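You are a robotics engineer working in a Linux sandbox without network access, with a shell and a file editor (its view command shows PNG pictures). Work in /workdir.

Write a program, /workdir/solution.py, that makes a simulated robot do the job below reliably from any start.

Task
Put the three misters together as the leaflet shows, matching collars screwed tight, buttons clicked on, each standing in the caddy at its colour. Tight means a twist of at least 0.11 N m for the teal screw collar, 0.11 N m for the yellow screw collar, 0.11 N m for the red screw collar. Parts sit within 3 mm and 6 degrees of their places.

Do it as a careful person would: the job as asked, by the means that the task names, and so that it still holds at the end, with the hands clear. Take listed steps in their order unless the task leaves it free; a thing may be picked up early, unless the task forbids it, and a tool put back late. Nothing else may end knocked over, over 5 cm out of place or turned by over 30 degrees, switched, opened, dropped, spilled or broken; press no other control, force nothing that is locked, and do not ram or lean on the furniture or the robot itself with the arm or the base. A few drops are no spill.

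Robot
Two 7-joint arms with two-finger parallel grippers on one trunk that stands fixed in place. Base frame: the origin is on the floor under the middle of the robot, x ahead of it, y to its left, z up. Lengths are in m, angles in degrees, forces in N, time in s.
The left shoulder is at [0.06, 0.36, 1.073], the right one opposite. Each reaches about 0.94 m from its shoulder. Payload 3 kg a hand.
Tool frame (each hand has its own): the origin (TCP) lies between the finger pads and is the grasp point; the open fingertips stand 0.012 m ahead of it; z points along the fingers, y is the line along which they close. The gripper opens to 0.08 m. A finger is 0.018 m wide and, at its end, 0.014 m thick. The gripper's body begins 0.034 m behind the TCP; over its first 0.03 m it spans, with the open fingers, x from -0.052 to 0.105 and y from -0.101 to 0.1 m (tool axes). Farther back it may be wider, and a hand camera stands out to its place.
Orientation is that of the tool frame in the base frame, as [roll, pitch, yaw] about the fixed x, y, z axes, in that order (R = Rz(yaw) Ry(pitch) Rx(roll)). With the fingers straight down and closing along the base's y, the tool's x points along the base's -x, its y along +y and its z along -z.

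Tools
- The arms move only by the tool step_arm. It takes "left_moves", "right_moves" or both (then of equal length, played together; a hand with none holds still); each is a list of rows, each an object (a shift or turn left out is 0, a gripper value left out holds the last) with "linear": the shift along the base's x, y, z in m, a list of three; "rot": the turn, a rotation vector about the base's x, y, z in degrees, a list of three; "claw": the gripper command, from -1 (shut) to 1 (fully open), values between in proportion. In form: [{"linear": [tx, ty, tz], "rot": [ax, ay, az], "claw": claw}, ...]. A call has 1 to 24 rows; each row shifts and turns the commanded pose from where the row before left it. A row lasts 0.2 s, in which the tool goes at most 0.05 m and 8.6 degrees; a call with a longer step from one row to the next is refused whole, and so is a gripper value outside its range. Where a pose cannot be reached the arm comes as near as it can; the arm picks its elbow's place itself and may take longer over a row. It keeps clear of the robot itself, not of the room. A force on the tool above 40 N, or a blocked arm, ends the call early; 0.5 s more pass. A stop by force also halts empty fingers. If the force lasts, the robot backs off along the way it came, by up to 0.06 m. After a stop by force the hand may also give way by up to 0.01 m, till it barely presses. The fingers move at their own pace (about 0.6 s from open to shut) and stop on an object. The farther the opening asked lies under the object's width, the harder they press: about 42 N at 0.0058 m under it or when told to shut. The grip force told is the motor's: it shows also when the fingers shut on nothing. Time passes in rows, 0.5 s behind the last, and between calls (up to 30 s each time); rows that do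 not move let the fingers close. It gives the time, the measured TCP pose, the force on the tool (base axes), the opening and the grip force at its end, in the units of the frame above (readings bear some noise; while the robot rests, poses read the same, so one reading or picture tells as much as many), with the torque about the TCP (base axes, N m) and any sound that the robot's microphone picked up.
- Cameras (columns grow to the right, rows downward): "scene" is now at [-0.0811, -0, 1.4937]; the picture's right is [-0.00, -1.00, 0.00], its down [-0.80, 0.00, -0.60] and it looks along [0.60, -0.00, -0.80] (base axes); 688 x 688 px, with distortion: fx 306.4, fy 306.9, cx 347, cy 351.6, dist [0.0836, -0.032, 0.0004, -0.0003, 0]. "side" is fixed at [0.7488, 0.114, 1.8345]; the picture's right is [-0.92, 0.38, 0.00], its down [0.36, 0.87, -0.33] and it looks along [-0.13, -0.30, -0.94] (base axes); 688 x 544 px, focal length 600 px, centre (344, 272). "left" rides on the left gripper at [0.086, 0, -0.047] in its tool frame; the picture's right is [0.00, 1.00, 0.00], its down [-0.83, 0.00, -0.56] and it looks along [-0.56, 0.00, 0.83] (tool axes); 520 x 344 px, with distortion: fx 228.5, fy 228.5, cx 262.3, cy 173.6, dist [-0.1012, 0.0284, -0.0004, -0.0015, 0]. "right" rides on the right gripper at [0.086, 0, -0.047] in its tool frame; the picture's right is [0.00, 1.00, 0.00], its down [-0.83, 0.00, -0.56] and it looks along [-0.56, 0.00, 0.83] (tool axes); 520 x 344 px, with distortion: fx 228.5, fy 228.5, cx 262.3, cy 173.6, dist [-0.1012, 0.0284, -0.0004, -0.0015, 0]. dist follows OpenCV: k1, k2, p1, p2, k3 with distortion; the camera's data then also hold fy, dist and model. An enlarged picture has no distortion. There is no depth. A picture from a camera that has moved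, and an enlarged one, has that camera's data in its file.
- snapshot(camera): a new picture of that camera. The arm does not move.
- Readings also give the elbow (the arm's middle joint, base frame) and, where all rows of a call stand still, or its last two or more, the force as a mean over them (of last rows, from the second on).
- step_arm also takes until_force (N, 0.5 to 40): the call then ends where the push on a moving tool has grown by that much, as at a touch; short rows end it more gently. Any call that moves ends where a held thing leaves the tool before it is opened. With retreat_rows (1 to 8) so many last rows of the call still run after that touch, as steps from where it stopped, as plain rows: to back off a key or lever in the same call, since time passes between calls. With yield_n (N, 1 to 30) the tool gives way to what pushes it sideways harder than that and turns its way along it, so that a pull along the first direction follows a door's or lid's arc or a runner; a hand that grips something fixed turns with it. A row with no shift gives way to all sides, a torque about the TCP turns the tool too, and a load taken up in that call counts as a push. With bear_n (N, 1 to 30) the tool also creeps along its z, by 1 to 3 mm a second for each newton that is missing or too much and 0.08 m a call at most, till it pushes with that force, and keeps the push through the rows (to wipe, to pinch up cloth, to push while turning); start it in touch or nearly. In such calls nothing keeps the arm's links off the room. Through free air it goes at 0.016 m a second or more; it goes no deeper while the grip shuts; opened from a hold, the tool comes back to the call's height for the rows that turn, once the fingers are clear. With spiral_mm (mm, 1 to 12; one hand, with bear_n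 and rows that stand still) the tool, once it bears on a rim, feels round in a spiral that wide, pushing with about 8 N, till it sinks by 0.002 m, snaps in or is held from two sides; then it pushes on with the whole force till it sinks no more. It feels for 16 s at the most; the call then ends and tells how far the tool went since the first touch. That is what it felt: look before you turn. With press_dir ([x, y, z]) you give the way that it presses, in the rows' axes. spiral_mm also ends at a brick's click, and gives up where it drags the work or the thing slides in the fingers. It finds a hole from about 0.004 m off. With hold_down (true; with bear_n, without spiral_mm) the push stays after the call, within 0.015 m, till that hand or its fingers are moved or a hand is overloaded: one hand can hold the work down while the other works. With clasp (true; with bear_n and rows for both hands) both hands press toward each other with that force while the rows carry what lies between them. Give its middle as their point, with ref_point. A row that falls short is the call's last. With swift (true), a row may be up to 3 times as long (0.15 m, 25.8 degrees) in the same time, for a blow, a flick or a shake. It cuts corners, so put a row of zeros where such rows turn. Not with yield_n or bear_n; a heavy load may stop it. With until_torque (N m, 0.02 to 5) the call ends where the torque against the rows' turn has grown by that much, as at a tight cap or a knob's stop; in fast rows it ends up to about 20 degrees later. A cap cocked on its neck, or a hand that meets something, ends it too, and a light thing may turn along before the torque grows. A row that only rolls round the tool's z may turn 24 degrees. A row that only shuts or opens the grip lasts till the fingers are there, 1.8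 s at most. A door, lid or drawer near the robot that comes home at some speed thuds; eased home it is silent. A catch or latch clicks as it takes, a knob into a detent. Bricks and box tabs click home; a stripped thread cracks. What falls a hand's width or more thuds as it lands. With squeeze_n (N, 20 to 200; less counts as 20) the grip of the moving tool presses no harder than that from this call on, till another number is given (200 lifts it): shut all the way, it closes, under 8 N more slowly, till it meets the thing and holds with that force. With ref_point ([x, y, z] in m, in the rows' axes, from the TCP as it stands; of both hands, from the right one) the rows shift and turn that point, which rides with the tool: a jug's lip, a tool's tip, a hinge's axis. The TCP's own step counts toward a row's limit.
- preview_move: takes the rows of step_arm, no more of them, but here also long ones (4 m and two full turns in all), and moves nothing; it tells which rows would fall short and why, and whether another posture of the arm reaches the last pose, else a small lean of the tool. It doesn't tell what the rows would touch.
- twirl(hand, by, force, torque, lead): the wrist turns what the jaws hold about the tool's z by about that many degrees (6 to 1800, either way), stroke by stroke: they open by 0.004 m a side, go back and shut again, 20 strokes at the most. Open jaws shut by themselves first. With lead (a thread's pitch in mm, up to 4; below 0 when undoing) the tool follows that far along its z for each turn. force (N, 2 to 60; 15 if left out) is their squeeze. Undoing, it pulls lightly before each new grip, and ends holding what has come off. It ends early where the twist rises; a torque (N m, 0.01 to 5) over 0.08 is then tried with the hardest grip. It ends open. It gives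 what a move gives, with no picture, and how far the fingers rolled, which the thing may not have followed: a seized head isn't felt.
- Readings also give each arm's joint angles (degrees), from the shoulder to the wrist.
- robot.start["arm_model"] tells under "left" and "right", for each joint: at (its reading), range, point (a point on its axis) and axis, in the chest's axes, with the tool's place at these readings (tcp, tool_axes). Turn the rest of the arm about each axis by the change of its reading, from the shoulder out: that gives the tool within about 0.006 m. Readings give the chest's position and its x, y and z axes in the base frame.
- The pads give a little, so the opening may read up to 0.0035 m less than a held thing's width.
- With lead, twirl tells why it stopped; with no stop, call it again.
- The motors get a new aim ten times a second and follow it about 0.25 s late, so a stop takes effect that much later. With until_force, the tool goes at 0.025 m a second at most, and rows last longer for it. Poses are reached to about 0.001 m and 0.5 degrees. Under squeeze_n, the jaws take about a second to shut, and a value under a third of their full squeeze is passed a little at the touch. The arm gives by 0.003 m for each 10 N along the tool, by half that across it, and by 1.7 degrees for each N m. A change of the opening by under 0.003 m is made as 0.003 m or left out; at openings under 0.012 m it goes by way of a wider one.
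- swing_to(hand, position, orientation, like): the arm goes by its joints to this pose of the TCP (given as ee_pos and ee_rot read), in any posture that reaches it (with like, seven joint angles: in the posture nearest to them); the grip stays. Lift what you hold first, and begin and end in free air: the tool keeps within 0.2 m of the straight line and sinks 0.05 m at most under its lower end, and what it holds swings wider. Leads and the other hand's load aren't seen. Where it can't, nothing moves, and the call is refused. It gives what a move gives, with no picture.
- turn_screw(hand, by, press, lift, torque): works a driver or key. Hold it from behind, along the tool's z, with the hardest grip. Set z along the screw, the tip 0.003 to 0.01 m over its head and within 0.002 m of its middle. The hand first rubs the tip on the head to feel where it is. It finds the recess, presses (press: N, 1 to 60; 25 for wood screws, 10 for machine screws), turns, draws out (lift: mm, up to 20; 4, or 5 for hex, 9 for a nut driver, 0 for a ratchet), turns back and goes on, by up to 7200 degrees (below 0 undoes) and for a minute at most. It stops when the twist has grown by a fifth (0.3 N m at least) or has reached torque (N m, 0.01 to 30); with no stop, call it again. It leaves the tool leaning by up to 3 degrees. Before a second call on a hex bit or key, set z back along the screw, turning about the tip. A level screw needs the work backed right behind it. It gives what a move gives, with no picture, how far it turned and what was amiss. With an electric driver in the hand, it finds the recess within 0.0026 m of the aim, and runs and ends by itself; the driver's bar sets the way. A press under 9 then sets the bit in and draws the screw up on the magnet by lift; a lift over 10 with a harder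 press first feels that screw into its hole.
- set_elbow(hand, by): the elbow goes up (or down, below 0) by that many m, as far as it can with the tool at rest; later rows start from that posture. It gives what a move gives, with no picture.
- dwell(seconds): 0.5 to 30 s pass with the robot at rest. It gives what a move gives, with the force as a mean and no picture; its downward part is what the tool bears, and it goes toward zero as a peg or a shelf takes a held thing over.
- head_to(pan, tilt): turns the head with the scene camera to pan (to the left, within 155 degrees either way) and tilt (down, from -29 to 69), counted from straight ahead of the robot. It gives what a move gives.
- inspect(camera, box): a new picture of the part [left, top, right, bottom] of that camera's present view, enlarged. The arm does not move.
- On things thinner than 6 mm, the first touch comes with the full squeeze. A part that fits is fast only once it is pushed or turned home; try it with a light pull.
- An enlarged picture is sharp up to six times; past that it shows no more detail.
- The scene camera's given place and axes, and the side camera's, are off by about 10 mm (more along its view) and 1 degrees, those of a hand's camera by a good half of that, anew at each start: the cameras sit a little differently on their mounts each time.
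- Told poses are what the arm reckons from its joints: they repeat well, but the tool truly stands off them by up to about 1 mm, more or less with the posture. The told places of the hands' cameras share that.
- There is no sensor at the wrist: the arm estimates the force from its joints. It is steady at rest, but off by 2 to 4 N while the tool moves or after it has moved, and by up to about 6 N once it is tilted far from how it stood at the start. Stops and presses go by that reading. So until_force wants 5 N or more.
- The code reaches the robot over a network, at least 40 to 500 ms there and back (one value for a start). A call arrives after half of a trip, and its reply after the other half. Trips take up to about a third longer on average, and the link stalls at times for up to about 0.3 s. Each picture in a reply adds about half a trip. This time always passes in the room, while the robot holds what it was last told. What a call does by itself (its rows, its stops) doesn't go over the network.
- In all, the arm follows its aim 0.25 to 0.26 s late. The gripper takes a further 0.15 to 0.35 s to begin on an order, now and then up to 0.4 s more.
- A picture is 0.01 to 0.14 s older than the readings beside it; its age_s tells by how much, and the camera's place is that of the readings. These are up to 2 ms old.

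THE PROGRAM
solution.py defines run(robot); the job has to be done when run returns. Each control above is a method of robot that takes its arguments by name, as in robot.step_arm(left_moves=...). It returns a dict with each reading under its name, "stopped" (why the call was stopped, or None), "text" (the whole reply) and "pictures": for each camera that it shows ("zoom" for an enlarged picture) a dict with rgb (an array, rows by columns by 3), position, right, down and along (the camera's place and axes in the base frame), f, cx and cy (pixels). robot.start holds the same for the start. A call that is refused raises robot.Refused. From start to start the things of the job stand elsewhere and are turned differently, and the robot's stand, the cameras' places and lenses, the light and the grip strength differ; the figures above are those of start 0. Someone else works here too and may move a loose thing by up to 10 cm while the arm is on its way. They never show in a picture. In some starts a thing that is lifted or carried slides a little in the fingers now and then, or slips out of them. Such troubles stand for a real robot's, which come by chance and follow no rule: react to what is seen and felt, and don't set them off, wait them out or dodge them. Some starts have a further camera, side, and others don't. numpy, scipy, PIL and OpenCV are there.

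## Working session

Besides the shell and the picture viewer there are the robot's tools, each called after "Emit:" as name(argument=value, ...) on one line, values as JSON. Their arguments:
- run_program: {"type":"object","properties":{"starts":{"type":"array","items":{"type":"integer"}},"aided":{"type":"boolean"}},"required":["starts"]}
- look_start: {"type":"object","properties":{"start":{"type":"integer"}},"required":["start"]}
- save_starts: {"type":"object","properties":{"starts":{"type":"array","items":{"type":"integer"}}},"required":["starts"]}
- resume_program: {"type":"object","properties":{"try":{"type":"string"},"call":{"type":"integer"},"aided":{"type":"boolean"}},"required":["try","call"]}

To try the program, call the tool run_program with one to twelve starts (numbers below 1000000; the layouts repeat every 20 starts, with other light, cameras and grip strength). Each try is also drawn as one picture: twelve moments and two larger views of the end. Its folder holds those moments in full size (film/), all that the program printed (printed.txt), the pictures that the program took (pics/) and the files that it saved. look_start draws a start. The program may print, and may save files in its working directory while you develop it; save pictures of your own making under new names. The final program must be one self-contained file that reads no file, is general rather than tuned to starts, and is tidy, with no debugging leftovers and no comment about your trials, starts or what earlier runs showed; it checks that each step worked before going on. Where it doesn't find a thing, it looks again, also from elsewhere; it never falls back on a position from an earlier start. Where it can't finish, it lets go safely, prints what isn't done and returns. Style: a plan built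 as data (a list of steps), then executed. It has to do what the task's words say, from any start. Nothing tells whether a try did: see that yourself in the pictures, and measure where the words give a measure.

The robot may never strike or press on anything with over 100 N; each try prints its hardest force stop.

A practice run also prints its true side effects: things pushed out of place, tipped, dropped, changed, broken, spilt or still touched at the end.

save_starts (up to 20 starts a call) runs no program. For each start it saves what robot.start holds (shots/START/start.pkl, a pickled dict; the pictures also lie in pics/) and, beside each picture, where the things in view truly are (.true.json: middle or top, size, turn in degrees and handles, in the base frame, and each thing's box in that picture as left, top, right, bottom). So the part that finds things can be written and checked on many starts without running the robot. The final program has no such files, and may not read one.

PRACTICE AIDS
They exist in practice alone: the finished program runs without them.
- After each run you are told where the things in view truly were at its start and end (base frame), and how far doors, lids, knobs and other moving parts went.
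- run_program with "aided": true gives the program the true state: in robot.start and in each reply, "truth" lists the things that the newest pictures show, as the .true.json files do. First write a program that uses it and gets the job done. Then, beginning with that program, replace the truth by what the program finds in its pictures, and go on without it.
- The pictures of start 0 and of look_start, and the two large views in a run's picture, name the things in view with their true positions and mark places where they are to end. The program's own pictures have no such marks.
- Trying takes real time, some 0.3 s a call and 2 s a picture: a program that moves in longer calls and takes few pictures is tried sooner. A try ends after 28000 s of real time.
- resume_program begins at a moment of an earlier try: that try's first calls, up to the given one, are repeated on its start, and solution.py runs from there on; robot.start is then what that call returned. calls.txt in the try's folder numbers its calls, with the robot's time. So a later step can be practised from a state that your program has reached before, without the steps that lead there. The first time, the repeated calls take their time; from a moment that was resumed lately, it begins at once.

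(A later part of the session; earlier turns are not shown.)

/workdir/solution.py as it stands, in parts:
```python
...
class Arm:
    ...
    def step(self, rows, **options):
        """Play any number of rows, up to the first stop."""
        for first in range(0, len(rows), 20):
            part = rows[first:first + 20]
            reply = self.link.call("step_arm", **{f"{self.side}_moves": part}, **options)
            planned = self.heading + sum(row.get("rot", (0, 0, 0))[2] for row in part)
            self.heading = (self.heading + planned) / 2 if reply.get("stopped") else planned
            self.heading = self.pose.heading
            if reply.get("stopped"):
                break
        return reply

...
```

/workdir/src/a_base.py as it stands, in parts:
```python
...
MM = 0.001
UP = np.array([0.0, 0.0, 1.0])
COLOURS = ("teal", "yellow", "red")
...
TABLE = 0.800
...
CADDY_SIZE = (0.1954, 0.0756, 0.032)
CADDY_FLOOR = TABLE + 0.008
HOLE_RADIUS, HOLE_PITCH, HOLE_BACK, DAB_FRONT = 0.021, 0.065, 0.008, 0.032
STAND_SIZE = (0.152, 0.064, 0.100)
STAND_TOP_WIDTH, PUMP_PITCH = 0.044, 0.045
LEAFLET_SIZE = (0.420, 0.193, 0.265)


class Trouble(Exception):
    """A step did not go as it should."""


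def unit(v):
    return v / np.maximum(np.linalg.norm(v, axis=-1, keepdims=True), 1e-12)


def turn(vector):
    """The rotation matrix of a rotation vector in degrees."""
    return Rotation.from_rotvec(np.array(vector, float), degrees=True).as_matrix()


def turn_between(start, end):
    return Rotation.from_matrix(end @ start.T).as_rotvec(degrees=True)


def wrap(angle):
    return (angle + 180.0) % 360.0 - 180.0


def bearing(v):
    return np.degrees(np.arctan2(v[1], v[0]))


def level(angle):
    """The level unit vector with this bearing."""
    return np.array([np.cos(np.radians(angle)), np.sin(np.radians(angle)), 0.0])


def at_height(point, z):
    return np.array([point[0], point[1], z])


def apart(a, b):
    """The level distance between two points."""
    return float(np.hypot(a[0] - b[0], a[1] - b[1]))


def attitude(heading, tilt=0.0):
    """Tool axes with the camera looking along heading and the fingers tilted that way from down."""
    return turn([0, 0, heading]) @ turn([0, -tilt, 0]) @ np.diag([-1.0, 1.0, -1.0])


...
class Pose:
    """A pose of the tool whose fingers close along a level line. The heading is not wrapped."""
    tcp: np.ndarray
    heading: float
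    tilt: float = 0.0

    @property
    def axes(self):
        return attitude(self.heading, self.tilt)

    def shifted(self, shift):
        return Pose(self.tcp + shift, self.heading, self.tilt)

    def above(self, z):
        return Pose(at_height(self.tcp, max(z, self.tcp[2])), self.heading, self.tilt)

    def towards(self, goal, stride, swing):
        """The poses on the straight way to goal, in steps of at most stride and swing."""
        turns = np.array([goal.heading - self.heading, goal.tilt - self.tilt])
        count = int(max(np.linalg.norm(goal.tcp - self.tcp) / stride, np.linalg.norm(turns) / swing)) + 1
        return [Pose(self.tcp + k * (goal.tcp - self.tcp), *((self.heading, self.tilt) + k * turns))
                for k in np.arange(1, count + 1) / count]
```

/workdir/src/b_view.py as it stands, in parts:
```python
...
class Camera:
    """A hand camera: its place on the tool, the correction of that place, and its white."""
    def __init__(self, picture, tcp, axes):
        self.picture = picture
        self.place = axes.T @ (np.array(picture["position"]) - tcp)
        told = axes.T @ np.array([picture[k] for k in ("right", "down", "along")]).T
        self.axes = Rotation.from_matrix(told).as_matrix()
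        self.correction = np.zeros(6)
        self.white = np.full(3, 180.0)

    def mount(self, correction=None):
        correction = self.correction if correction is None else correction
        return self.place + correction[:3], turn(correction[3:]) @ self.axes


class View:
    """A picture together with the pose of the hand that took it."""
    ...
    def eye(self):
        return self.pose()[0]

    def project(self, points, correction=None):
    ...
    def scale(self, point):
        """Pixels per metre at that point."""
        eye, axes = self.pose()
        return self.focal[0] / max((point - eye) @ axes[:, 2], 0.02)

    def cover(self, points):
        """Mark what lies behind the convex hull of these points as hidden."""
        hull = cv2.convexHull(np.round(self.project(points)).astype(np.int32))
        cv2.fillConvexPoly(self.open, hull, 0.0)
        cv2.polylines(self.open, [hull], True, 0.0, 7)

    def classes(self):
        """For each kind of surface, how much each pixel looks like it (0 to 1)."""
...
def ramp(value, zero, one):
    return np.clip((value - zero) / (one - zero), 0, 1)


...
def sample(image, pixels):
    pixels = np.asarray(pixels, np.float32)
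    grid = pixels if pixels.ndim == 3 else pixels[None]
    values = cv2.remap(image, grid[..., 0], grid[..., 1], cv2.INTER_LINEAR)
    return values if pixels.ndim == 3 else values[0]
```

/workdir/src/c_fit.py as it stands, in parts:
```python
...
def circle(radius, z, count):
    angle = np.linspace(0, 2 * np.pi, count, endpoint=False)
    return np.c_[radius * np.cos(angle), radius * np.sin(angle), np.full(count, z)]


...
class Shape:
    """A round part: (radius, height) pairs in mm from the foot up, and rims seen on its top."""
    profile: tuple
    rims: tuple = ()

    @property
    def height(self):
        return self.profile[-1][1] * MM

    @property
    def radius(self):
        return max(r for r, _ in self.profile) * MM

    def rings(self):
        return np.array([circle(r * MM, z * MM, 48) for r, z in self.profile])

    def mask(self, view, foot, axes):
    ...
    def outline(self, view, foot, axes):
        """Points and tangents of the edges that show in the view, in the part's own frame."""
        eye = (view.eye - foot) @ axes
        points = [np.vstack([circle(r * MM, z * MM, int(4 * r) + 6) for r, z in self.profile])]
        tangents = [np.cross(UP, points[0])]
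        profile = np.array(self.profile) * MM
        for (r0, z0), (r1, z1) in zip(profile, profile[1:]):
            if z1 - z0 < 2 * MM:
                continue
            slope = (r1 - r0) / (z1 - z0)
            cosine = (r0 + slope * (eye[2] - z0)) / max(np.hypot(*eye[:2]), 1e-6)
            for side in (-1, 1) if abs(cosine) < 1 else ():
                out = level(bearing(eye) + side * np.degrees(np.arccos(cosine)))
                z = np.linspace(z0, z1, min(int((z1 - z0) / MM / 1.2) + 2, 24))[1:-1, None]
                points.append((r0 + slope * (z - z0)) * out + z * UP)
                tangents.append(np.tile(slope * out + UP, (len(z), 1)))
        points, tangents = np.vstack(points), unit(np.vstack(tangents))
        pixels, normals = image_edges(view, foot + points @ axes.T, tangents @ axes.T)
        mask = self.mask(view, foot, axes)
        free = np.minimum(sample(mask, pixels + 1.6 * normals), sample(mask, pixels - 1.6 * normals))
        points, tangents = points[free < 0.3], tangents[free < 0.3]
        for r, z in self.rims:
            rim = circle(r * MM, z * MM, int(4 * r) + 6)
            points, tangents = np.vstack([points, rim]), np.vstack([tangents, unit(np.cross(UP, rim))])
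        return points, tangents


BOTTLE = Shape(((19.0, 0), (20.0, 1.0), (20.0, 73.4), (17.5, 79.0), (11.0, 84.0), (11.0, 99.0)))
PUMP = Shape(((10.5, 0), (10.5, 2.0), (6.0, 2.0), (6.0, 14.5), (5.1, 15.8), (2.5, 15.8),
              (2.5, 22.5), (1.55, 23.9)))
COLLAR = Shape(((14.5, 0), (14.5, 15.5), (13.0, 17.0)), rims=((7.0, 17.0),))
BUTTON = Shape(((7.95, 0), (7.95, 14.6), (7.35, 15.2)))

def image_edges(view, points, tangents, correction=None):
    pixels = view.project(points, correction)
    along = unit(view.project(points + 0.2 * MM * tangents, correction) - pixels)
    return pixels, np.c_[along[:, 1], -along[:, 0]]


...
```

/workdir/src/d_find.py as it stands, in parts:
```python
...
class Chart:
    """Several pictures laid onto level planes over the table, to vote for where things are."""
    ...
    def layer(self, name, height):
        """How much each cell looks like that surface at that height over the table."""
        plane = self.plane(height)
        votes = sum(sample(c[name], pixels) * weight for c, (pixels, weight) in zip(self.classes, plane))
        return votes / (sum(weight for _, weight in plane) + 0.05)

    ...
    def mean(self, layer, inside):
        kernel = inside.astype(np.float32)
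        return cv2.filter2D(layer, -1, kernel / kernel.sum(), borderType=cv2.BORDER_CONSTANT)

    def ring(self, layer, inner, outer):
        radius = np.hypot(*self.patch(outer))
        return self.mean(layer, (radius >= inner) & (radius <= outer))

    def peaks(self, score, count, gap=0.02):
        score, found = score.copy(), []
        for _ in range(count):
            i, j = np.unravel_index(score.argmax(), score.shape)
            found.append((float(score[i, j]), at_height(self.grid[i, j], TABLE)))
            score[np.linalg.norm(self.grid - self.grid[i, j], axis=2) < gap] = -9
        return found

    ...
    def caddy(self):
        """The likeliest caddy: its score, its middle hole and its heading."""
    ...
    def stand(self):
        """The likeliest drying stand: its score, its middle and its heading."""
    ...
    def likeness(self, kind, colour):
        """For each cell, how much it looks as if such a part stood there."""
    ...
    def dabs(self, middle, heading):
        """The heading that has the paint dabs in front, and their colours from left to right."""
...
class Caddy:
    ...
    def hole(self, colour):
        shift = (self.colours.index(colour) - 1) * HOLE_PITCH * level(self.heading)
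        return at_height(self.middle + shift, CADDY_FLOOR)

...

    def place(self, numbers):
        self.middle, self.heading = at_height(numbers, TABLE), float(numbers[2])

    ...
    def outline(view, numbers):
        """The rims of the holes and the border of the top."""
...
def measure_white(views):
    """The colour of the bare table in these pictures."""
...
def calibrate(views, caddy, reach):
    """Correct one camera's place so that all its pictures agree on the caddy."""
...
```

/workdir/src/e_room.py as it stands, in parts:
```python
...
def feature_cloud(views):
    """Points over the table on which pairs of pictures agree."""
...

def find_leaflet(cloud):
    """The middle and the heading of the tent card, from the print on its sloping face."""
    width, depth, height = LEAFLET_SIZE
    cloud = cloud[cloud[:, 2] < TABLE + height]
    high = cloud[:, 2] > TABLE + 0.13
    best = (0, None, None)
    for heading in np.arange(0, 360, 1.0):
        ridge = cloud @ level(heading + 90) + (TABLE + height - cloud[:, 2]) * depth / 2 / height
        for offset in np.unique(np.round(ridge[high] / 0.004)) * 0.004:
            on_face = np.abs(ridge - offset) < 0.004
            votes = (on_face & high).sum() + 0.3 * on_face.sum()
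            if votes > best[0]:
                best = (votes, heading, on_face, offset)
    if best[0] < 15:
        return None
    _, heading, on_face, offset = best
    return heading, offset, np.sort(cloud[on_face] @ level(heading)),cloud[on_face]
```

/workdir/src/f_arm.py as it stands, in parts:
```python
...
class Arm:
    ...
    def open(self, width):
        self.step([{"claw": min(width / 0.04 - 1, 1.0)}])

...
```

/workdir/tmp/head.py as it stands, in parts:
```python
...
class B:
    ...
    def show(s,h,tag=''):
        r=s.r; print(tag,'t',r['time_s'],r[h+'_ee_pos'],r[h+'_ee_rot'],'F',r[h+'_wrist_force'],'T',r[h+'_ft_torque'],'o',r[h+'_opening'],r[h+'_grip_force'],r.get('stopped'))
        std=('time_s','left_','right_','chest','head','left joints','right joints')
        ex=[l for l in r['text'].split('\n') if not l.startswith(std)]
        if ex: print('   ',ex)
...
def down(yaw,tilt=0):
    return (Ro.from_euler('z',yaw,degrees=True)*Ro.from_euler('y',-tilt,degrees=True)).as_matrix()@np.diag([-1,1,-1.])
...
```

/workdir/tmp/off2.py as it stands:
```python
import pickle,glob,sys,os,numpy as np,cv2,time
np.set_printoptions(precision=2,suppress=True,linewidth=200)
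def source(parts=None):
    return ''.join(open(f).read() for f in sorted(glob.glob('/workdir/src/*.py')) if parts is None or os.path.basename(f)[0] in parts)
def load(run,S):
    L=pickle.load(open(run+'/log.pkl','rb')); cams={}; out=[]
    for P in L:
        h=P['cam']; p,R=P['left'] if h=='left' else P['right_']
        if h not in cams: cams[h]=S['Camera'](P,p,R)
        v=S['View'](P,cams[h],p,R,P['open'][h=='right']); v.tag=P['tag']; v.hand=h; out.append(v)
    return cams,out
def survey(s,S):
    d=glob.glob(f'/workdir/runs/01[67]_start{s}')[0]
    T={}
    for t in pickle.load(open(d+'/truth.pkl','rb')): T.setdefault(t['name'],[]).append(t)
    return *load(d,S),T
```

View /workdir/tmp/a.png

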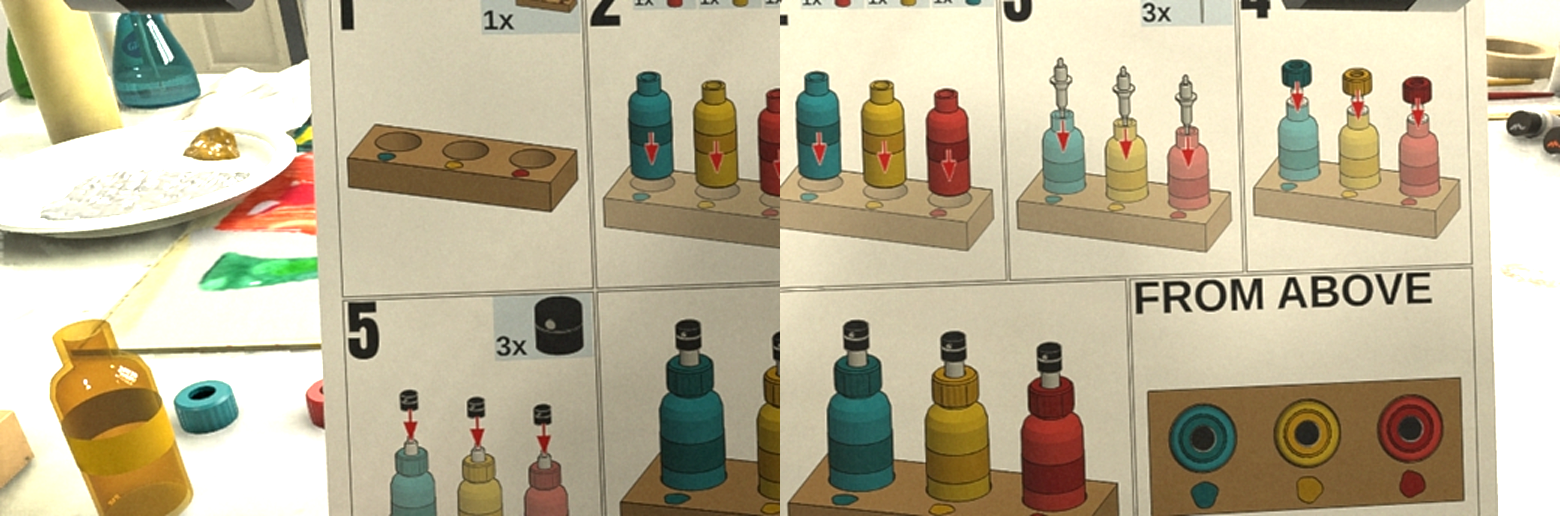

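```bash
cd /workdir && python - <<'E'
import re
s=open('src/e_room.py').read()
s=s[:s.index('def find_leaflet')]
s+='''def find_leaflet(cloud, caddy):
    """The middle of the leaning card's lower edge and its heading, from the print on its face."""
    width, _, height = LEAFLET_SIZE
    cloud = cloud[(cloud[:, 2] < TABLE + height) & (np.linalg.norm(cloud - caddy.middle, axis=1) > 0.13)]
    best = (LEAFLET_VOTES, None, None, None)
    for heading in np.arange(-170, -10, 1.0) + 45:
        edge = cloud @ level(heading + 90) - (cloud[:, 2] - TABLE) * LEAFLET_LEAN
        on_face = np.abs(edge[:, None] - edge) < 0.005
        votes = on_face.sum(1)
        if len(votes) and votes.max() > best[0]:
            chosen = on_face[votes.argmax()]
            best = (votes.max(), heading, edge[chosen].mean(), cloud[chosen] @ level(heading))
    _, heading, edge, along = best
    if heading is None:
        return None
    along = along[(np.abs(along[:, None] - along) < 0.015).sum(1) >= 5]
    if len(along) == 0:
        return None
    half = width / 2 - LEAFLET_BORDER
    beyond = np.median(along) > caddy.middle @ level(heading)
    middle = along.min() + half if beyond else along.max() - half
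    return at_height(middle * level(heading) + edge * level(heading + 90), TABLE), heading


@dataclass(frozen=True)
class Block:
    """An upright obstacle up to height top: a rectangle of these half sizes, grown by radius."""
    middle: np.ndarray
    top: float
    radius: float = 0.0
    half: tuple = (0.0, 0.0)
    heading: float = 0.0

    def beside(self, points):
        c, s, _ = level(self.heading)
        x, y = points[..., 0] - self.middle[0], points[..., 1] - self.middle[1]
        u, v = np.abs(x * c + y * s) - self.half[0], np.abs(y * c - x * s) - self.half[1]
        return np.hypot(np.maximum(u, 0), np.maximum(v, 0)) - self.radius

    def gap(self, points, slack):
        """The room at these points. Heights are well known, so room above counts threefold."""
        return np.maximum(self.beside(points) - slack, 3 * (points[..., 2] - self.top - slack))


def round_blocks(shape, foot):
    radii = {r for r, z in shape.profile if not any(s > r and h > z - 1.6 for s, h in shape.profile)}
    return [Block(foot, foot[2] + max(z for s, z in shape.profile if s >= r) * MM, r * MM) for r in radii]


def leaflet_blocks(edge, heading):
    width, depth, height = LEAFLET_SIZE
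    blocks = []
    for k in range(13):
        front = k / 13 * height * LEAFLET_LEAN
        back = depth + k / 13 * (height * LEAFLET_LEAN - depth)
        blocks.append(Block(edge + (front + back) / 2 * level(heading + 90), TABLE + (k + 1) / 13 * height,
                            0.004, (width / 2, (back - front) / 2), heading))
    return blocks


def least_gap(points, slack, blocks):
    """The least room along the last axis of points."""
    gaps = 3 * (points[..., 2] - TABLE - slack)
    low, high = points.reshape(-1, 3).min(0), points.reshape(-1, 3).max(0)
    for block in blocks:
        if block.beside((low + high) / 2) < apart(low, high) / 2 + 0.1 and block.top > low[2] - 0.03:
            gaps = np.minimum(gaps, block.gap(points, slack))
    return gaps.min(-1)


def hand_points(opening):
    """Points on the hand in its tool frame, and the slack that each is to have."""
    def slab(x0, x1, y, z):
        return [(a, b, z) for a in np.linspace(x0, x1, int((x1 - x0) / 0.018) + 2)
                for b in np.linspace(-y, y, int(2 * y / 0.018) + 2)]

    fingers = [(x, side * (opening / 2 + y), z)
               for z, half, outer in ((0.0123, 0.009, 0.014), (0.0, 0.009, 0.018),
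                                      (-0.012, 0.010, 0.022), (-0.023, 0.011, 0.027))
               for x in (-half, 0, half) for y in (0, outer) for side in (-1, 1)]
    body = [p for z, x in ((-0.034, 0.021), (-0.055, 0.025), (-0.075, 0.028), (-0.095, 0.031))
            for p in slab(-x, x, 0.101, z)]
    body += slab(-0.052, -0.03, 0.017, -0.044) + slab(-0.052, 0.084, 0.017, -0.07)
    body += [(x, y, z) for x, z in ((0.075, -0.052), (0.091, -0.041), (0.105, -0.061)) for y in (-0.013, 0.013)]
    body += [p for r, z in ((0.045, -0.104), (0.06, -0.14), (0.06, -0.19)) for p in circle(r, z, 14)]
    return np.array(fingers + body), np.r_[np.zeros(len(fingers)), np.full(len(body), 5 * MM)]
'''
open('src/e_room.py','w').write(s)
s=open('src/a_base.py').read()
s=s.replace("LEAFLET_SIZE = (0.420, 0.193, 0.265)\n","LEAFLET_SIZE = (0.420, 0.195, 0.265)\nLEAFLET_LEAN, LEAFLET_BORDER, LEAFLET_VOTES = 0.575, 0.012, 25\n")
open('src/a_base.py','w').write(s)
E
cat > tmp/t10.py <<'E'
import sys; sys.path.insert(0,'tmp')
from off2 import *
exec(source('abcde'))
for k,s in enumerate((1,8,12,18)):
    run=f'runs/018_start{s}'; L=pickle.load(open(run+'/log.pkl','rb'))
    cams,V=load(run,globals())
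    tr={}
    for P in L:
        for t in P['truth'] or []: tr[t['name']]=t
    W=[v for v in V if v.tag=='survey' and v.hand=='right']
    cams['right'].white=measure_white(W); ch=Chart(W); sc,mid,hd=ch.caddy(); cad=Caddy(mid,*ch.dabs(mid,hd)); calibrate(W,cad,.018)
    t0=time.time(); e,h=find_leaflet(feature_cloud(W),cad); T=tr.get('mister leaflet',{})
    print(s,(e+.0985*level(h+90))*1e3,h,T.get('centre'),T.get('yaw'),time.time()-t0)
print(len(hand_points(.03)[0]))
for sh in (BOTTLE,PUMP,COLLAR,BUTTON): print([(b.radius,b.top) for b in round_blocks(sh,np.zeros(3))])
E
python tmp/t10.py
```

```text
1 [ 929.64 -252.6   800.  ] -42.0 [0.939, -0.263, 0.933] -43.0 0.999136209487915
8 [1085.67 -384.51  800.  ] -46.0 None None 0.7679550647735596
12 [ 859.47 -475.66  800.  ] -44.0 [0.866, -0.485, 0.933] -45.0 0.8671672344207764
18 [ 907.03 -354.57  800.  ] -43.0 [0.909, -0.358, 0.933] -44.0 0.6979966163635254
366
[(0.0175, np.float64(0.079)), (0.011, np.float64(0.099)), (0.02, np.float64(0.0734))]
[(0.0105, np.float64(0.002)), (0.0025, np.float64(0.0225)), (0.006, np.float64(0.0145))]
[(0.0145, np.float64(0.0155))]
[(0.00795, np.float64(0.0146))]
```

```bash
cd /workdir && python - <<'E'
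s=open('src/e_room.py').read()
s=s.replace("np.arange(-170, -10, 1.0) + 45","np.arange(-180, 0, 1.0)")
a=s.index("def round_blocks"); b=s.index("def leaflet_blocks")
s=s[:a]+'''def round_blocks(shape, foot):
    return [Block(foot, foot[2] + max(z for r, z in shape.profile if r >= radius) * MM, radius * MM)
            for radius in {r for r, _ in shape.profile}]


'''+s[b:]
open('src/e_room.py','w').write(s)

s=open('src/c_fit.py').read()
s=s.replace('''    """A round part: (radius, height) pairs in mm from the foot up, and rims seen on its top."""
    profile: tuple
    rims: tuple = ()
''','''    """A round part: (radius, height) pairs in mm from the foot up, and rims seen on its top.

    A shape that is cut goes on below its lowest pair, so no edge shows there.
    """
    profile: tuple
    rims: tuple = ()
    cut: bool = False
''')
s=s.replace('''        points = [np.vstack([circle(r * MM, z * MM, int(4 * r) + 6) for r, z in self.profile])]
''','''        points = [np.vstack([circle(r * MM, z * MM, int(4 * r) + 6) for r, z in self.profile[self.cut:]])]
''')
a=s.index("BOTTLE = Shape"); b=s.index("def image_edges")
s=s[:a]+'''def raised(profile, by):
    return tuple((r, z + by) for r, z in profile)


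SHOULDER = ((20.0, 73.4), (17.5, 79.0), (11.0, 84.0))
STEM = ((6.0, 14.5), (5.1, 15.8), (2.5, 15.8), (2.5, 22.5), (1.55, 23.9))
BOTTLE = Shape(((19.0, 0), (20.0, 1.0), *SHOULDER, (11.0, 99.0)))
NECK = Shape(((20.0, 45.0), *SHOULDER, (11.0, 99.0)), cut=True)
PUMP = Shape(((10.5, 0), (10.5, 2.0), (6.0, 2.0), *STEM))
WHOLE_PUMP = Shape(((1.5, -90.0), (1.5, -28.0), (5.5, -24.0), (5.5, 0), *PUMP.profile))
COLLAR = Shape(((14.5, 0), (14.5, 15.5), (13.0, 17.0)), rims=((7.0, 17.0),))
BUTTON = Shape(((7.95, 0), (7.95, 14.6), (7.35, 15.2)))
CAPPED = Shape((*COLLAR.profile, (6.0, 17.0), *raised(STEM, 12.0)))
MISTER = Shape((*BOTTLE.profile[:-1], (11.0, 87.0), *raised(CAPPED.profile, 87.0)))


'''+s[b:]
s+='''

def fit_upright(view, shape, foot, reach, rise=0.1 * MM):
    """Where near foot the shape stands, and the share of its outline that agrees."""
    axes = np.eye(3)
    return align([view], lambda v, x: shape.outline(v, x, axes), lambda x: (x, axes),
                 foot, (reach, reach, rise), reach)


def paint_share(view, shape, foot, surface):
    """How much of the shape's place in the picture looks like that surface."""
    mask = shape.mask(view, foot, np.eye(3)) * view.open
    return float((view.classes()[surface] * mask).sum() / (mask.sum() + 1))
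'''
open('src/c_fit.py','w').write(s)
E
cat > src/f_arm.py <<'E'


# ---------------------------------------------------------------------------- the arms

class Link:
    """The robot's controls, its latest readings and what it has heard."""

    def __init__(self, robot):
        self.robot, self.state, self.heard = robot, robot.start, ""

    def call(self, control, **arguments):
        try:
            reply = getattr(self.robot, control)(**arguments)
        except self.robot.Refused as refusal:
            raise Trouble(f"{control} was refused: {refusal}") from refusal
        if "left_ee_pos" in reply:
            self.state = reply
        self.heard += str(reply.get("heard") or "")
        return reply


class Arm:
    def __init__(self, link, side):
        self.link, self.side = link, side
        self.sign = 1 if side == "left" else -1
        self.shoulder = np.array([0.06, 0.36 * self.sign, 1.073])
        self.rest = Pose(np.array([0.35, 0.50 * self.sign, 1.22]), 0.0)
        self.heading, self.camera, self.hold = 0.0, None, None

    def reading(self, name):
        return np.array(self.link.state[f"{self.side}_{name}"], float)

    @property
    def tcp(self):
        return self.reading("ee_pos")

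    @property
    def axes(self):
        return Rotation.from_euler("xyz", self.reading("ee_rot"), degrees=True).as_matrix()

    @property
    def opening(self):
        return float(self.reading("opening"))

    @property
    def pose(self):
        axes = self.axes
        heading = self.heading + wrap(bearing(axes[:, 1]) - 90 - self.heading)
        return Pose(self.tcp, heading, np.degrees(np.arctan2(axes[:, 2] @ level(heading), -axes[2, 2])))

    def headings(self, point):
        """The headings that the last joint allows over this point, in clockwise order."""
        return np.sort(bearing(point - self.shoulder) + self.sign * np.arange(-195, 106, 10))[::-1]

    def wrists(self, tcps, axes):
        """Where the wrist is for these places and axes of the tool."""
        along = axes[:, :, 2]
        span = tcps - 0.207 * along - self.shoulder
        return self.shoulder + span - 0.088 * unit(span - (span * along).sum(1, keepdims=True) * along)

    def stretch(self, tcps, axes):
        return np.linalg.norm(self.wrists(tcps, axes) - self.shoulder, axis=1)

    def step(self, rows, **options):
        """Play any number of rows, up to the first stop."""
        for first in range(0, len(rows), 20):
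            part = rows[first:first + 20]
            reply = self.link.call("step_arm", **{f"{self.side}_moves": part}, **options)
            planned = self.heading + sum(row.get("rot", (0, 0, 0))[2] for row in part)
            self.heading = (self.heading + planned) / 2 if reply.get("stopped") else planned
            self.heading = self.pose.heading
            if reply.get("stopped"):
                break
        return reply

    def move(self, goal, stride=0.04):
        """Go straight to goal through free air."""
        for _ in range(4):
            tcp, axes, rows = self.tcp, self.axes, []
            if np.linalg.norm(tcp - goal.tcp) < 2.5 * MM and np.linalg.norm(turn_between(axes, goal.axes)) < 1.2:
                return
            for pose in self.pose.towards(goal, stride, 7.5):
                rows.append({"linear": (pose.tcp - tcp).tolist(), "rot": turn_between(axes, pose.axes).tolist()})
                tcp, axes = pose.tcp, pose.axes
            stopped = self.step(rows).get("stopped")
            if stopped:
                raise Trouble(f"the {self.side} arm was stopped: {stopped}")
        raise Trouble(f"the {self.side} arm does not reach {np.round(goal.tcp, 3)}")

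    def settle(self, goal, point=(0.0, 0.0, 0.0)):
        """Go to goal so exactly that this point of the tool is right, seen from above."""
        self.move(goal, 0.015)
        for _ in range(4):
            error = goal.tcp + goal.axes @ point - self.tcp - self.axes @ point
            if np.hypot(*error[:2]) < 0.3 * MM:
                return
            self.step([{"linear": error.tolist()}])

    def touch(self, z):
        """Sink to height z, or until something is felt twice at one height. True if it was."""
        felt = np.inf
        for _ in range(12):
            depth = self.tcp[2] - z
            if depth < 0.8 * MM:
                return False
            count = int(depth / (2 * MM if depth < 0.025 else 5 * MM)) + 1
            if self.step([{"linear": [0, 0, -depth / count]}] * count, until_force=5.5).get("stopped"):
                if felt - self.tcp[2] < 1.0 * MM:
                    break
                felt = self.tcp[2]
        return True

    def bear(self, force, rows):
        return self.step(rows, bear_n=force, press_dir=[0, 0, -1])

    def roll(self, angle, centre):
        """Rows that turn the hand about the upright through centre."""
        lever = at_height(self.tcp - centre, 0.0)
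        if np.linalg.norm(lever) < 0.5 * MM and abs(self.pose.tilt) < 0.8:
            count = int(abs(angle) / 18) + 1
            return [{"rot": [0, 0, angle / count]}] * count
        count = int(abs(angle) / 8) + 1
        places = [turn([0, 0, angle * k / count]) @ lever for k in range(count + 1)]
        return [{"linear": shift.tolist(), "rot": [0, 0, angle / count]} for shift in np.diff(places, axis=0)]

    def open(self, width):
        if abs(self.opening - width) > 2 * MM:
            self.step([{"claw": min(width / 0.04 - 1, 1.0)}])

    def shut(self, width):
        """Grip, and make sure that something of this width is held."""
        self.step([{"claw": -1.0}])
        if not self.grips(width):
            raise Trouble(f"the {self.side} hand shut to {self.opening / MM:.1f} mm, not to {width / MM:.0f} mm")

    def grips(self, width):
        return -3.5 * MM < self.opening - width < 1.5 * MM

    def look(self, points=None, margin=0.008):
        """A picture at rest: the whole view, or enlarged around these points."""
        self.link.call("dwell", seconds=0.5)
        if points is None:
            picture = self.link.call("snapshot", camera=self.side)["pictures"][self.side]
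            self.camera = self.camera or Camera(picture, self.tcp, self.axes)
        else:
            points = points.reshape(-1, 3)
            whole = View(self.camera.picture, self.camera, self.tcp, self.axes, self.opening)
            pixels, size = whole.project(points), np.array(whole.open.shape[::-1])
            extent = np.ptp(pixels, axis=0) + 2 * margin * whole.scale(points.mean(0))
            extent = size * np.clip((extent / size).max(), 1 / 5, 1)
            corner = np.clip((pixels.min(0) + pixels.max(0) - extent) / 2, 0, size - extent)
            box = [int(n) for n in (*corner, *(corner + extent))]
            picture = self.link.call("inspect", camera=self.side, box=box)["pictures"]["zoom"]
        return View(picture, self.camera, self.tcp, self.axes, self.opening)
E
cat > src/g_bench.py <<'E'


# ---------------------------------------------------------------------------- what is on the table

@dataclass(frozen=True)
class Kind:
    """A kind of part. The last three are heights of its foot on the way into a mister."""
    name: str
    shape: Shape        # as it shows where it waits
    whole: Shape        # as it shows in the hand
    width: float        # where it is gripped
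    tips: float         # the height of the fingertips over its foot
    over: float         # clear above its place
    near: float         # just before it can touch
    seat: float         # where it comes to rest

    @property
    def opening(self):
        return self.width + 0.011

    def grip(self, foot, heading, tilt):
        drop = 0.0123 * np.cos(np.radians(tilt)) + 0.0088 * abs(np.sin(np.radians(tilt)))
        return Pose(foot + (self.tips + drop) * UP, heading, tilt)


BOTTLES = Kind("bottle", BOTTLE, BOTTLE, 0.022, 0.0867, TABLE + 0.052, TABLE + 0.038, CADDY_FLOOR)
PUMPS = Kind("pump", PUMP, WHOLE_PUMP, 0.012, 0.0037, TABLE + 0.214, TABLE + 0.142, TABLE + 0.107)
COLLARS = Kind("collar", COLLAR, COLLAR, 0.029, 0.003, TABLE + 0.150, TABLE + 0.121, TABLE + 0.100)
BUTTONS = Kind("button", BUTTON, BUTTON, 0.016, 0.003, TABLE + 0.152, TABLE + 0.137, TABLE + 0.124)
MISTERS = Kind("mister", MISTER, MISTER, 0.029, 0.090, TABLE + 0.052, TABLE + 0.038, CADDY_FLOOR)
COLLAR_HOME = TABLE + 0.095


@dataclass(eq=False)
class Part:
    """One part of the mister of this colour. Its foot is None while it is not known."""
    kind: Kind
    colour: str
    foot: np.ndarray = None
    fitted: bool = False

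    @property
    def surface(self):
        return {"pump": None, "button": "dark"}.get(self.kind.name, self.colour)

    def __str__(self):
        return f"the {self.colour} mister's {self.kind.name}"


@dataclass
class Hold:
    """How a hand holds parts: the foot's offset from the TCP at the tilt that keeps them upright."""
    kind: Kind
    parts: list
    offset: np.ndarray
    tilt: float

    def pose(self, foot, heading):
        return Pose(foot - turn([0, 0, heading]) @ self.offset, heading, self.tilt)

    @property
    def point(self):
        """The foot in the tool frame."""
        return attitude(0, self.tilt).T @ self.offset

    @property
    def points(self):
        """Points all over the parts, in the tool frame."""
        return (self.offset + self.kind.whole.rings().reshape(-1, 3)) @ attitude(0, self.tilt)

    def refit(self, view):
        """Measure in a picture how the parts sit in the fingers."""
        def pose(x):
            axes = view.axes @ (turn([x[4], 0, 0]) @ attitude(0, x[3])).T
            return view.tcp + axes @ x[:3], axes

        x, share = align([view], lambda v, x: self.kind.whole.outline(v, *pose(x)), pose,
                         (*self.offset, self.tilt, 0), (2 * MM, 0.4 * MM, 2 * MM, 2.0, 0.4), 0.006)
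        if share > GOOD_FIT:
            self.offset, self.tilt = attitude(0, x[3]) @ view.axes.T @ (pose(x)[0] - view.tcp), x[3]
        return share


class Bench:
    """Where everything was last seen."""

    def __init__(self):
        self.caddy = self.stand = self.leaflet = None
        self.parts = {(kind.name, colour): Part(kind, colour)
                      for kind in (BOTTLES, PUMPS, COLLARS, BUTTONS) for colour in COLOURS}
        self.bare, self.doubted = [], []

    def part(self, kind, colour):
        return self.parts[kind.name, colour]

    def mister(self, colour):
        return [part for part in self.parts.values() if part.fitted and part.colour == colour]

    def axis(self, colour):
        """A point on the axis of that mister."""
        bottle = self.part(BOTTLES, colour)
        return bottle.foot if bottle.fitted else self.caddy.hole(colour)

    def slot(self, colour):
        """Where that mister's pump hangs in the stand."""
        middle, heading = self.stand
        return at_height(middle + (COLOURS.index(colour) - 1) * PUMP_PITCH * level(heading), TABLE + STAND_SIZE[2])

    def fixtures(self):
        blocks = leaflet_blocks(*self.leaflet) if self.leaflet else []
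        if self.caddy:
            blocks.append(Block(self.caddy.middle - HOLE_BACK * level(self.caddy.heading + 90),
                                TABLE + CADDY_SIZE[2], 0.0, np.array(CADDY_SIZE[:2]) / 2, self.caddy.heading))
        if self.stand:
            middle, heading = self.stand
            blocks += [Block(middle, TABLE + height, 0.002, (STAND_SIZE[0] / 2, width / 2), heading)
                       for width, height in ((STAND_SIZE[1], 0.012), (STAND_TOP_WIDTH, STAND_SIZE[2]))]
        return blocks

    def blocks(self, skip=()):
        return self.fixtures() + [block for part in self.parts.values()
                                  if part.foot is not None and part not in skip
                                  for block in round_blocks(part.kind.shape, part.foot)]

    def hide(self, view, parts):
        for part in parts:
            if part.foot is not None:
                view.cover(part.foot + part.kind.shape.rings().reshape(-1, 3))

    def hide_in_front(self, view, point, skip):
        """Mark the parts that stand between the camera and this point."""
        self.hide(view, [part for part in self.parts.values() if part.foot is not None and part not in skip
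                         and apart(part.foot, view.eye) < apart(point, view.eye)])

    def find_caddy(self, views):
        chart = Chart(views)
        score, middle, heading = chart.caddy()
        if score < 0.35:
            raise Trouble("the caddy is not to be seen")
        if self.caddy is None:
            self.caddy = Caddy(middle, *chart.dabs(middle, heading))
        elif apart(middle, self.caddy.middle) > 0.008 or abs(wrap(2 * (heading - self.caddy.heading))) > 12:
            self.move_caddy([*middle[:2], self.caddy.heading + wrap(2 * (heading - self.caddy.heading)) / 2])

    def move_caddy(self, numbers):
        holes = {colour: self.caddy.hole(colour) for colour in COLOURS}
        self.caddy.place(numbers)
        for colour in COLOURS:
            for part in self.mister(colour):
                part.foot = part.foot + self.caddy.hole(colour) - holes[colour]

    def find_stand(self, chart):
        score, middle, heading = chart.stand()
        if score < 0.35:
            raise Trouble("the drying stand is not to be seen")
        if self.stand:
            heading = self.stand[1] + wrap(2 * (heading - self.stand[1])) / 2
        self.stand = middle, heading
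        for colour in COLOURS:
            if not self.part(PUMPS, colour).fitted:
                self.part(PUMPS, colour).foot = self.slot(colour)

    def find_loose(self, chart, kind):
        """Give each loose part of this kind the likeliest place that is not taken."""
        loose = [self.part(kind, colour) for colour in COLOURS if not self.part(kind, colour).fitted]
        for part in loose:
            part.foot = None
        for part in loose:
            score = chart.likeness(kind.name, part.colour)
            score -= np.maximum(np.linalg.norm(chart.grid[..., :2] - self.caddy.middle[:2], axis=2) - 0.36, 0) * 3
            for block in self.blocks():
                score[block.beside(chart.grid) < 0.6 * kind.shape.radius] = -1
            for name, place in self.doubted:
                score -= 0.3 * (name == kind.name) * (Block(place, 0).beside(chart.grid) < 0.012)
            best, place = chart.peaks(score, 1)[0]
            part.foot = place if best > 0.2 else None

    def read(self, views):
        """Bring everything up to date from the pictures of a survey."""
        self.find_caddy(views)
        chart = Chart(views)
        self.find_stand(chart)
        for kind in (COLLARS, BUTTONS):
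            for colour in COLOURS:
                if not self.part(kind, colour).fitted:
                    self.part(kind, colour).foot = None
        self.find_loose(chart, BOTTLES)
        for view in views:
            self.hide(view, [self.part(BOTTLES, colour) for colour in COLOURS])
        chart = Chart(views)
        self.find_loose(chart, COLLARS)
        self.find_loose(chart, BUTTONS)
        pale = chart.ring(chart.layer("pale", 0.0), 0, 0.045)[::6, ::6]
        self.bare = chart.grid[::6, ::6][pale > 0.85] + TABLE * UP

    def free_spot(self, arm, part):
        """A bare place on the table, well away from other things and easy to reach."""
        if len(self.bare) == 0:
            raise Trouble("no bare place on the table is known")
        room = np.min([block.beside(self.bare) - 0.4 * min(block.top - TABLE, 0.1)
                       for block in self.blocks([part])], 0)
        far = np.max([np.linalg.norm(self.bare - at_height(self.caddy.middle, TABLE), axis=1) - 0.2,
                      np.linalg.norm(self.bare - at_height(arm.shoulder, TABLE), axis=1) - 0.68], 0)
        return self.bare[(np.minimum(room, 0.05) - np.maximum(far, 0)).argmax()]
E
cat > src/h_job.py <<'E'


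# ---------------------------------------------------------------------------- moving about

class Hands:
    """Both arms at the bench: choosing grips, finding ways, looking, picking up and putting down."""

    def __init__(self, robot):
        self.link, self.bench = Link(robot), Bench()
        self.arms = [Arm(self.link, "right"), Arm(self.link, "left")]
        self.chance, self.variety = np.random.default_rng(0), 0.0

    def other(self, arm):
        return self.arms[arm is self.arms[0]]

    def room(self, arm, tcps, axes, opening, skip):
        """The least room round the hand and the wrist in each of these poses."""
        own, slack = hand_points(opening)
        points = np.concatenate([tcps[:, None] + own @ axes.transpose(0, 2, 1), arm.wrists(tcps, axes)[:, None]], 1)
        return least_gap(points, np.r_[slack, 0.07], self.bench.blocks(skip))

    def costs(self, arm, kind, foot, rise, tilts, skip):
        """How awkward each grip of a part at foot is, by tilt and heading; inf where it cannot be."""
        headings = arm.headings(foot)
        tcps, axes = stacked([kind.grip(foot, heading, tilt) for tilt in tilts for heading in headings])
        room = self.room(arm, tcps, axes, kind.opening, skip)
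        stretch = np.maximum(arm.stretch(tcps, axes), arm.stretch(tcps + rise * UP, axes))
        middle = foot + max(kind.shape.height - 0.03, 0.004) * UP
        eyes = tcps + LOOK_RISE * UP + axes @ arm.camera.mount()[0]
        sight = middle + np.linspace(0.12, 1, 12)[:, None] * (eyes - middle)[:, None]
        hidden = ramp(least_gap(sight, 0.0, self.bench.blocks(skip)), 0.016, 0.0)
        cost = 10 * ramp(room, 8 * MM, 0.0) + 5 * ramp(stretch, 0.675, FULL_STRETCH) ** 2 + 3 * hidden
        cost = np.where((room > 1.5 * MM) & (stretch < FULL_STRETCH), cost, np.inf).reshape(len(tilts), -1)
        return (cost + np.abs(np.linspace(-0.5, 0.5, len(headings))) + np.abs(tilts)[:, None] / 20
                + self.variety * self.chance.random(cost.shape))

    def seat_costs(self, arm, kind, colour, tilts):
        """The costs of putting a part into its mister. A collar also wants room to turn."""
        foot = at_height(self.bench.axis(colour), COLLAR_HOME if kind is COLLARS else kind.seat)
        skip = self.bench.mister(colour) + [self.bench.part(k, colour) for k in (BOTTLES, kind) if k is not MISTERS]
        cost = self.costs(arm, kind, foot, kind.over - foot[2], tilts, skip)
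        return cost + 4 * (1 - free_turn(cost) / 300) if kind is COLLARS else cost

    def choose(self, part, tilts, onward):
        """The best arm and grip for a part, given the costs onward(arm) of putting it down."""
        best = (np.inf, None, None)
        for arm in self.arms:
            rise = max(LOOK_RISE, self.clear_height(part) - part.foot[2])
            cost = self.costs(arm, part.kind, part.foot, rise, tilts, [part, *self.around(part)])
            cost = cost + onward(arm).min(1, keepdims=True) + 0.5 * (apart(arm.tcp, arm.rest.tcp) < 0.02)
            i, j = np.unravel_index(cost.argmin(), cost.shape)
            if cost[i, j] < best[0]:
                best = (cost[i, j], arm, part.kind.grip(part.foot, arm.headings(part.foot)[j], tilts[i]))
        return best

    def around(self, part):
        """The mister in which this part sits, if it does."""
        return [p for colour in COLOURS for p in self.bench.mister(colour) if apart(p.foot, part.foot) < 0.012]

    @staticmethod
    def clear_height(part):
        """The height of the foot at which a part is out of the place where it waits."""
        return part.foot[2] + (0.105 if part.kind is PUMPS else 0.03)

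    def travel(self, arm, goal):
        """Go to goal: up, across at the lowest height that clears everything, and down."""
        start, skip = arm.pose, arm.hold.parts if arm.hold else []
        if apart(start.tcp, goal.tcp) < 0.01 and np.linalg.norm(turn_between(start.axes, goal.axes)) < 5:
            return arm.move(goal)
        back = Pose(at_height(0.75 * (start.tcp + goal.tcp) / 2, 0.0), (start.heading + goal.heading) / 2)
        best = (0.0, None)
        for z, via in itertools.product(np.arange(min(start.tcp[2], goal.tcp[2]), 1.24, 0.015), ([], [back])):
            corners = [pose.above(z) for pose in (start, *via, goal)]
            tcps, axes = stacked(corners[:1] + [pose for a, b in zip(corners, corners[1:])
                                                for pose in a.towards(b, 0.015, 10)])
            if arm.stretch(tcps, axes)[1:].max() > FULL_STRETCH + 1 * MM:
                continue
            room = self.room(arm, tcps, axes, arm.opening, skip).min()
            if arm.hold:
                load = tcps[:, None] + arm.hold.points[::4] @ axes.transpose(0, 2, 1)
                room = min(room, least_gap(load, 6 * MM, self.bench.blocks(skip)).min())
            if room > best[0] + 1 * MM:
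                best = (room, corners)
            if room > 0.018:
                break
        if best[1] is None:
            raise Trouble(f"the {arm.side} arm has no clear way to {np.round(goal.tcp, 3)}")
        for pose in (*best[1], goal):
            arm.move(pose)

    def park(self, arm):
        self.travel(arm, arm.rest)

    # ---- looking

    def sweep(self, arm):
        """Pictures from all round the work area, shifted a little from one time to the next."""
        self.park(self.other(arm))
        arm.open(0.08)
        views = []
        for *tcp, heading, tilt in SURVEY[arm.side]:
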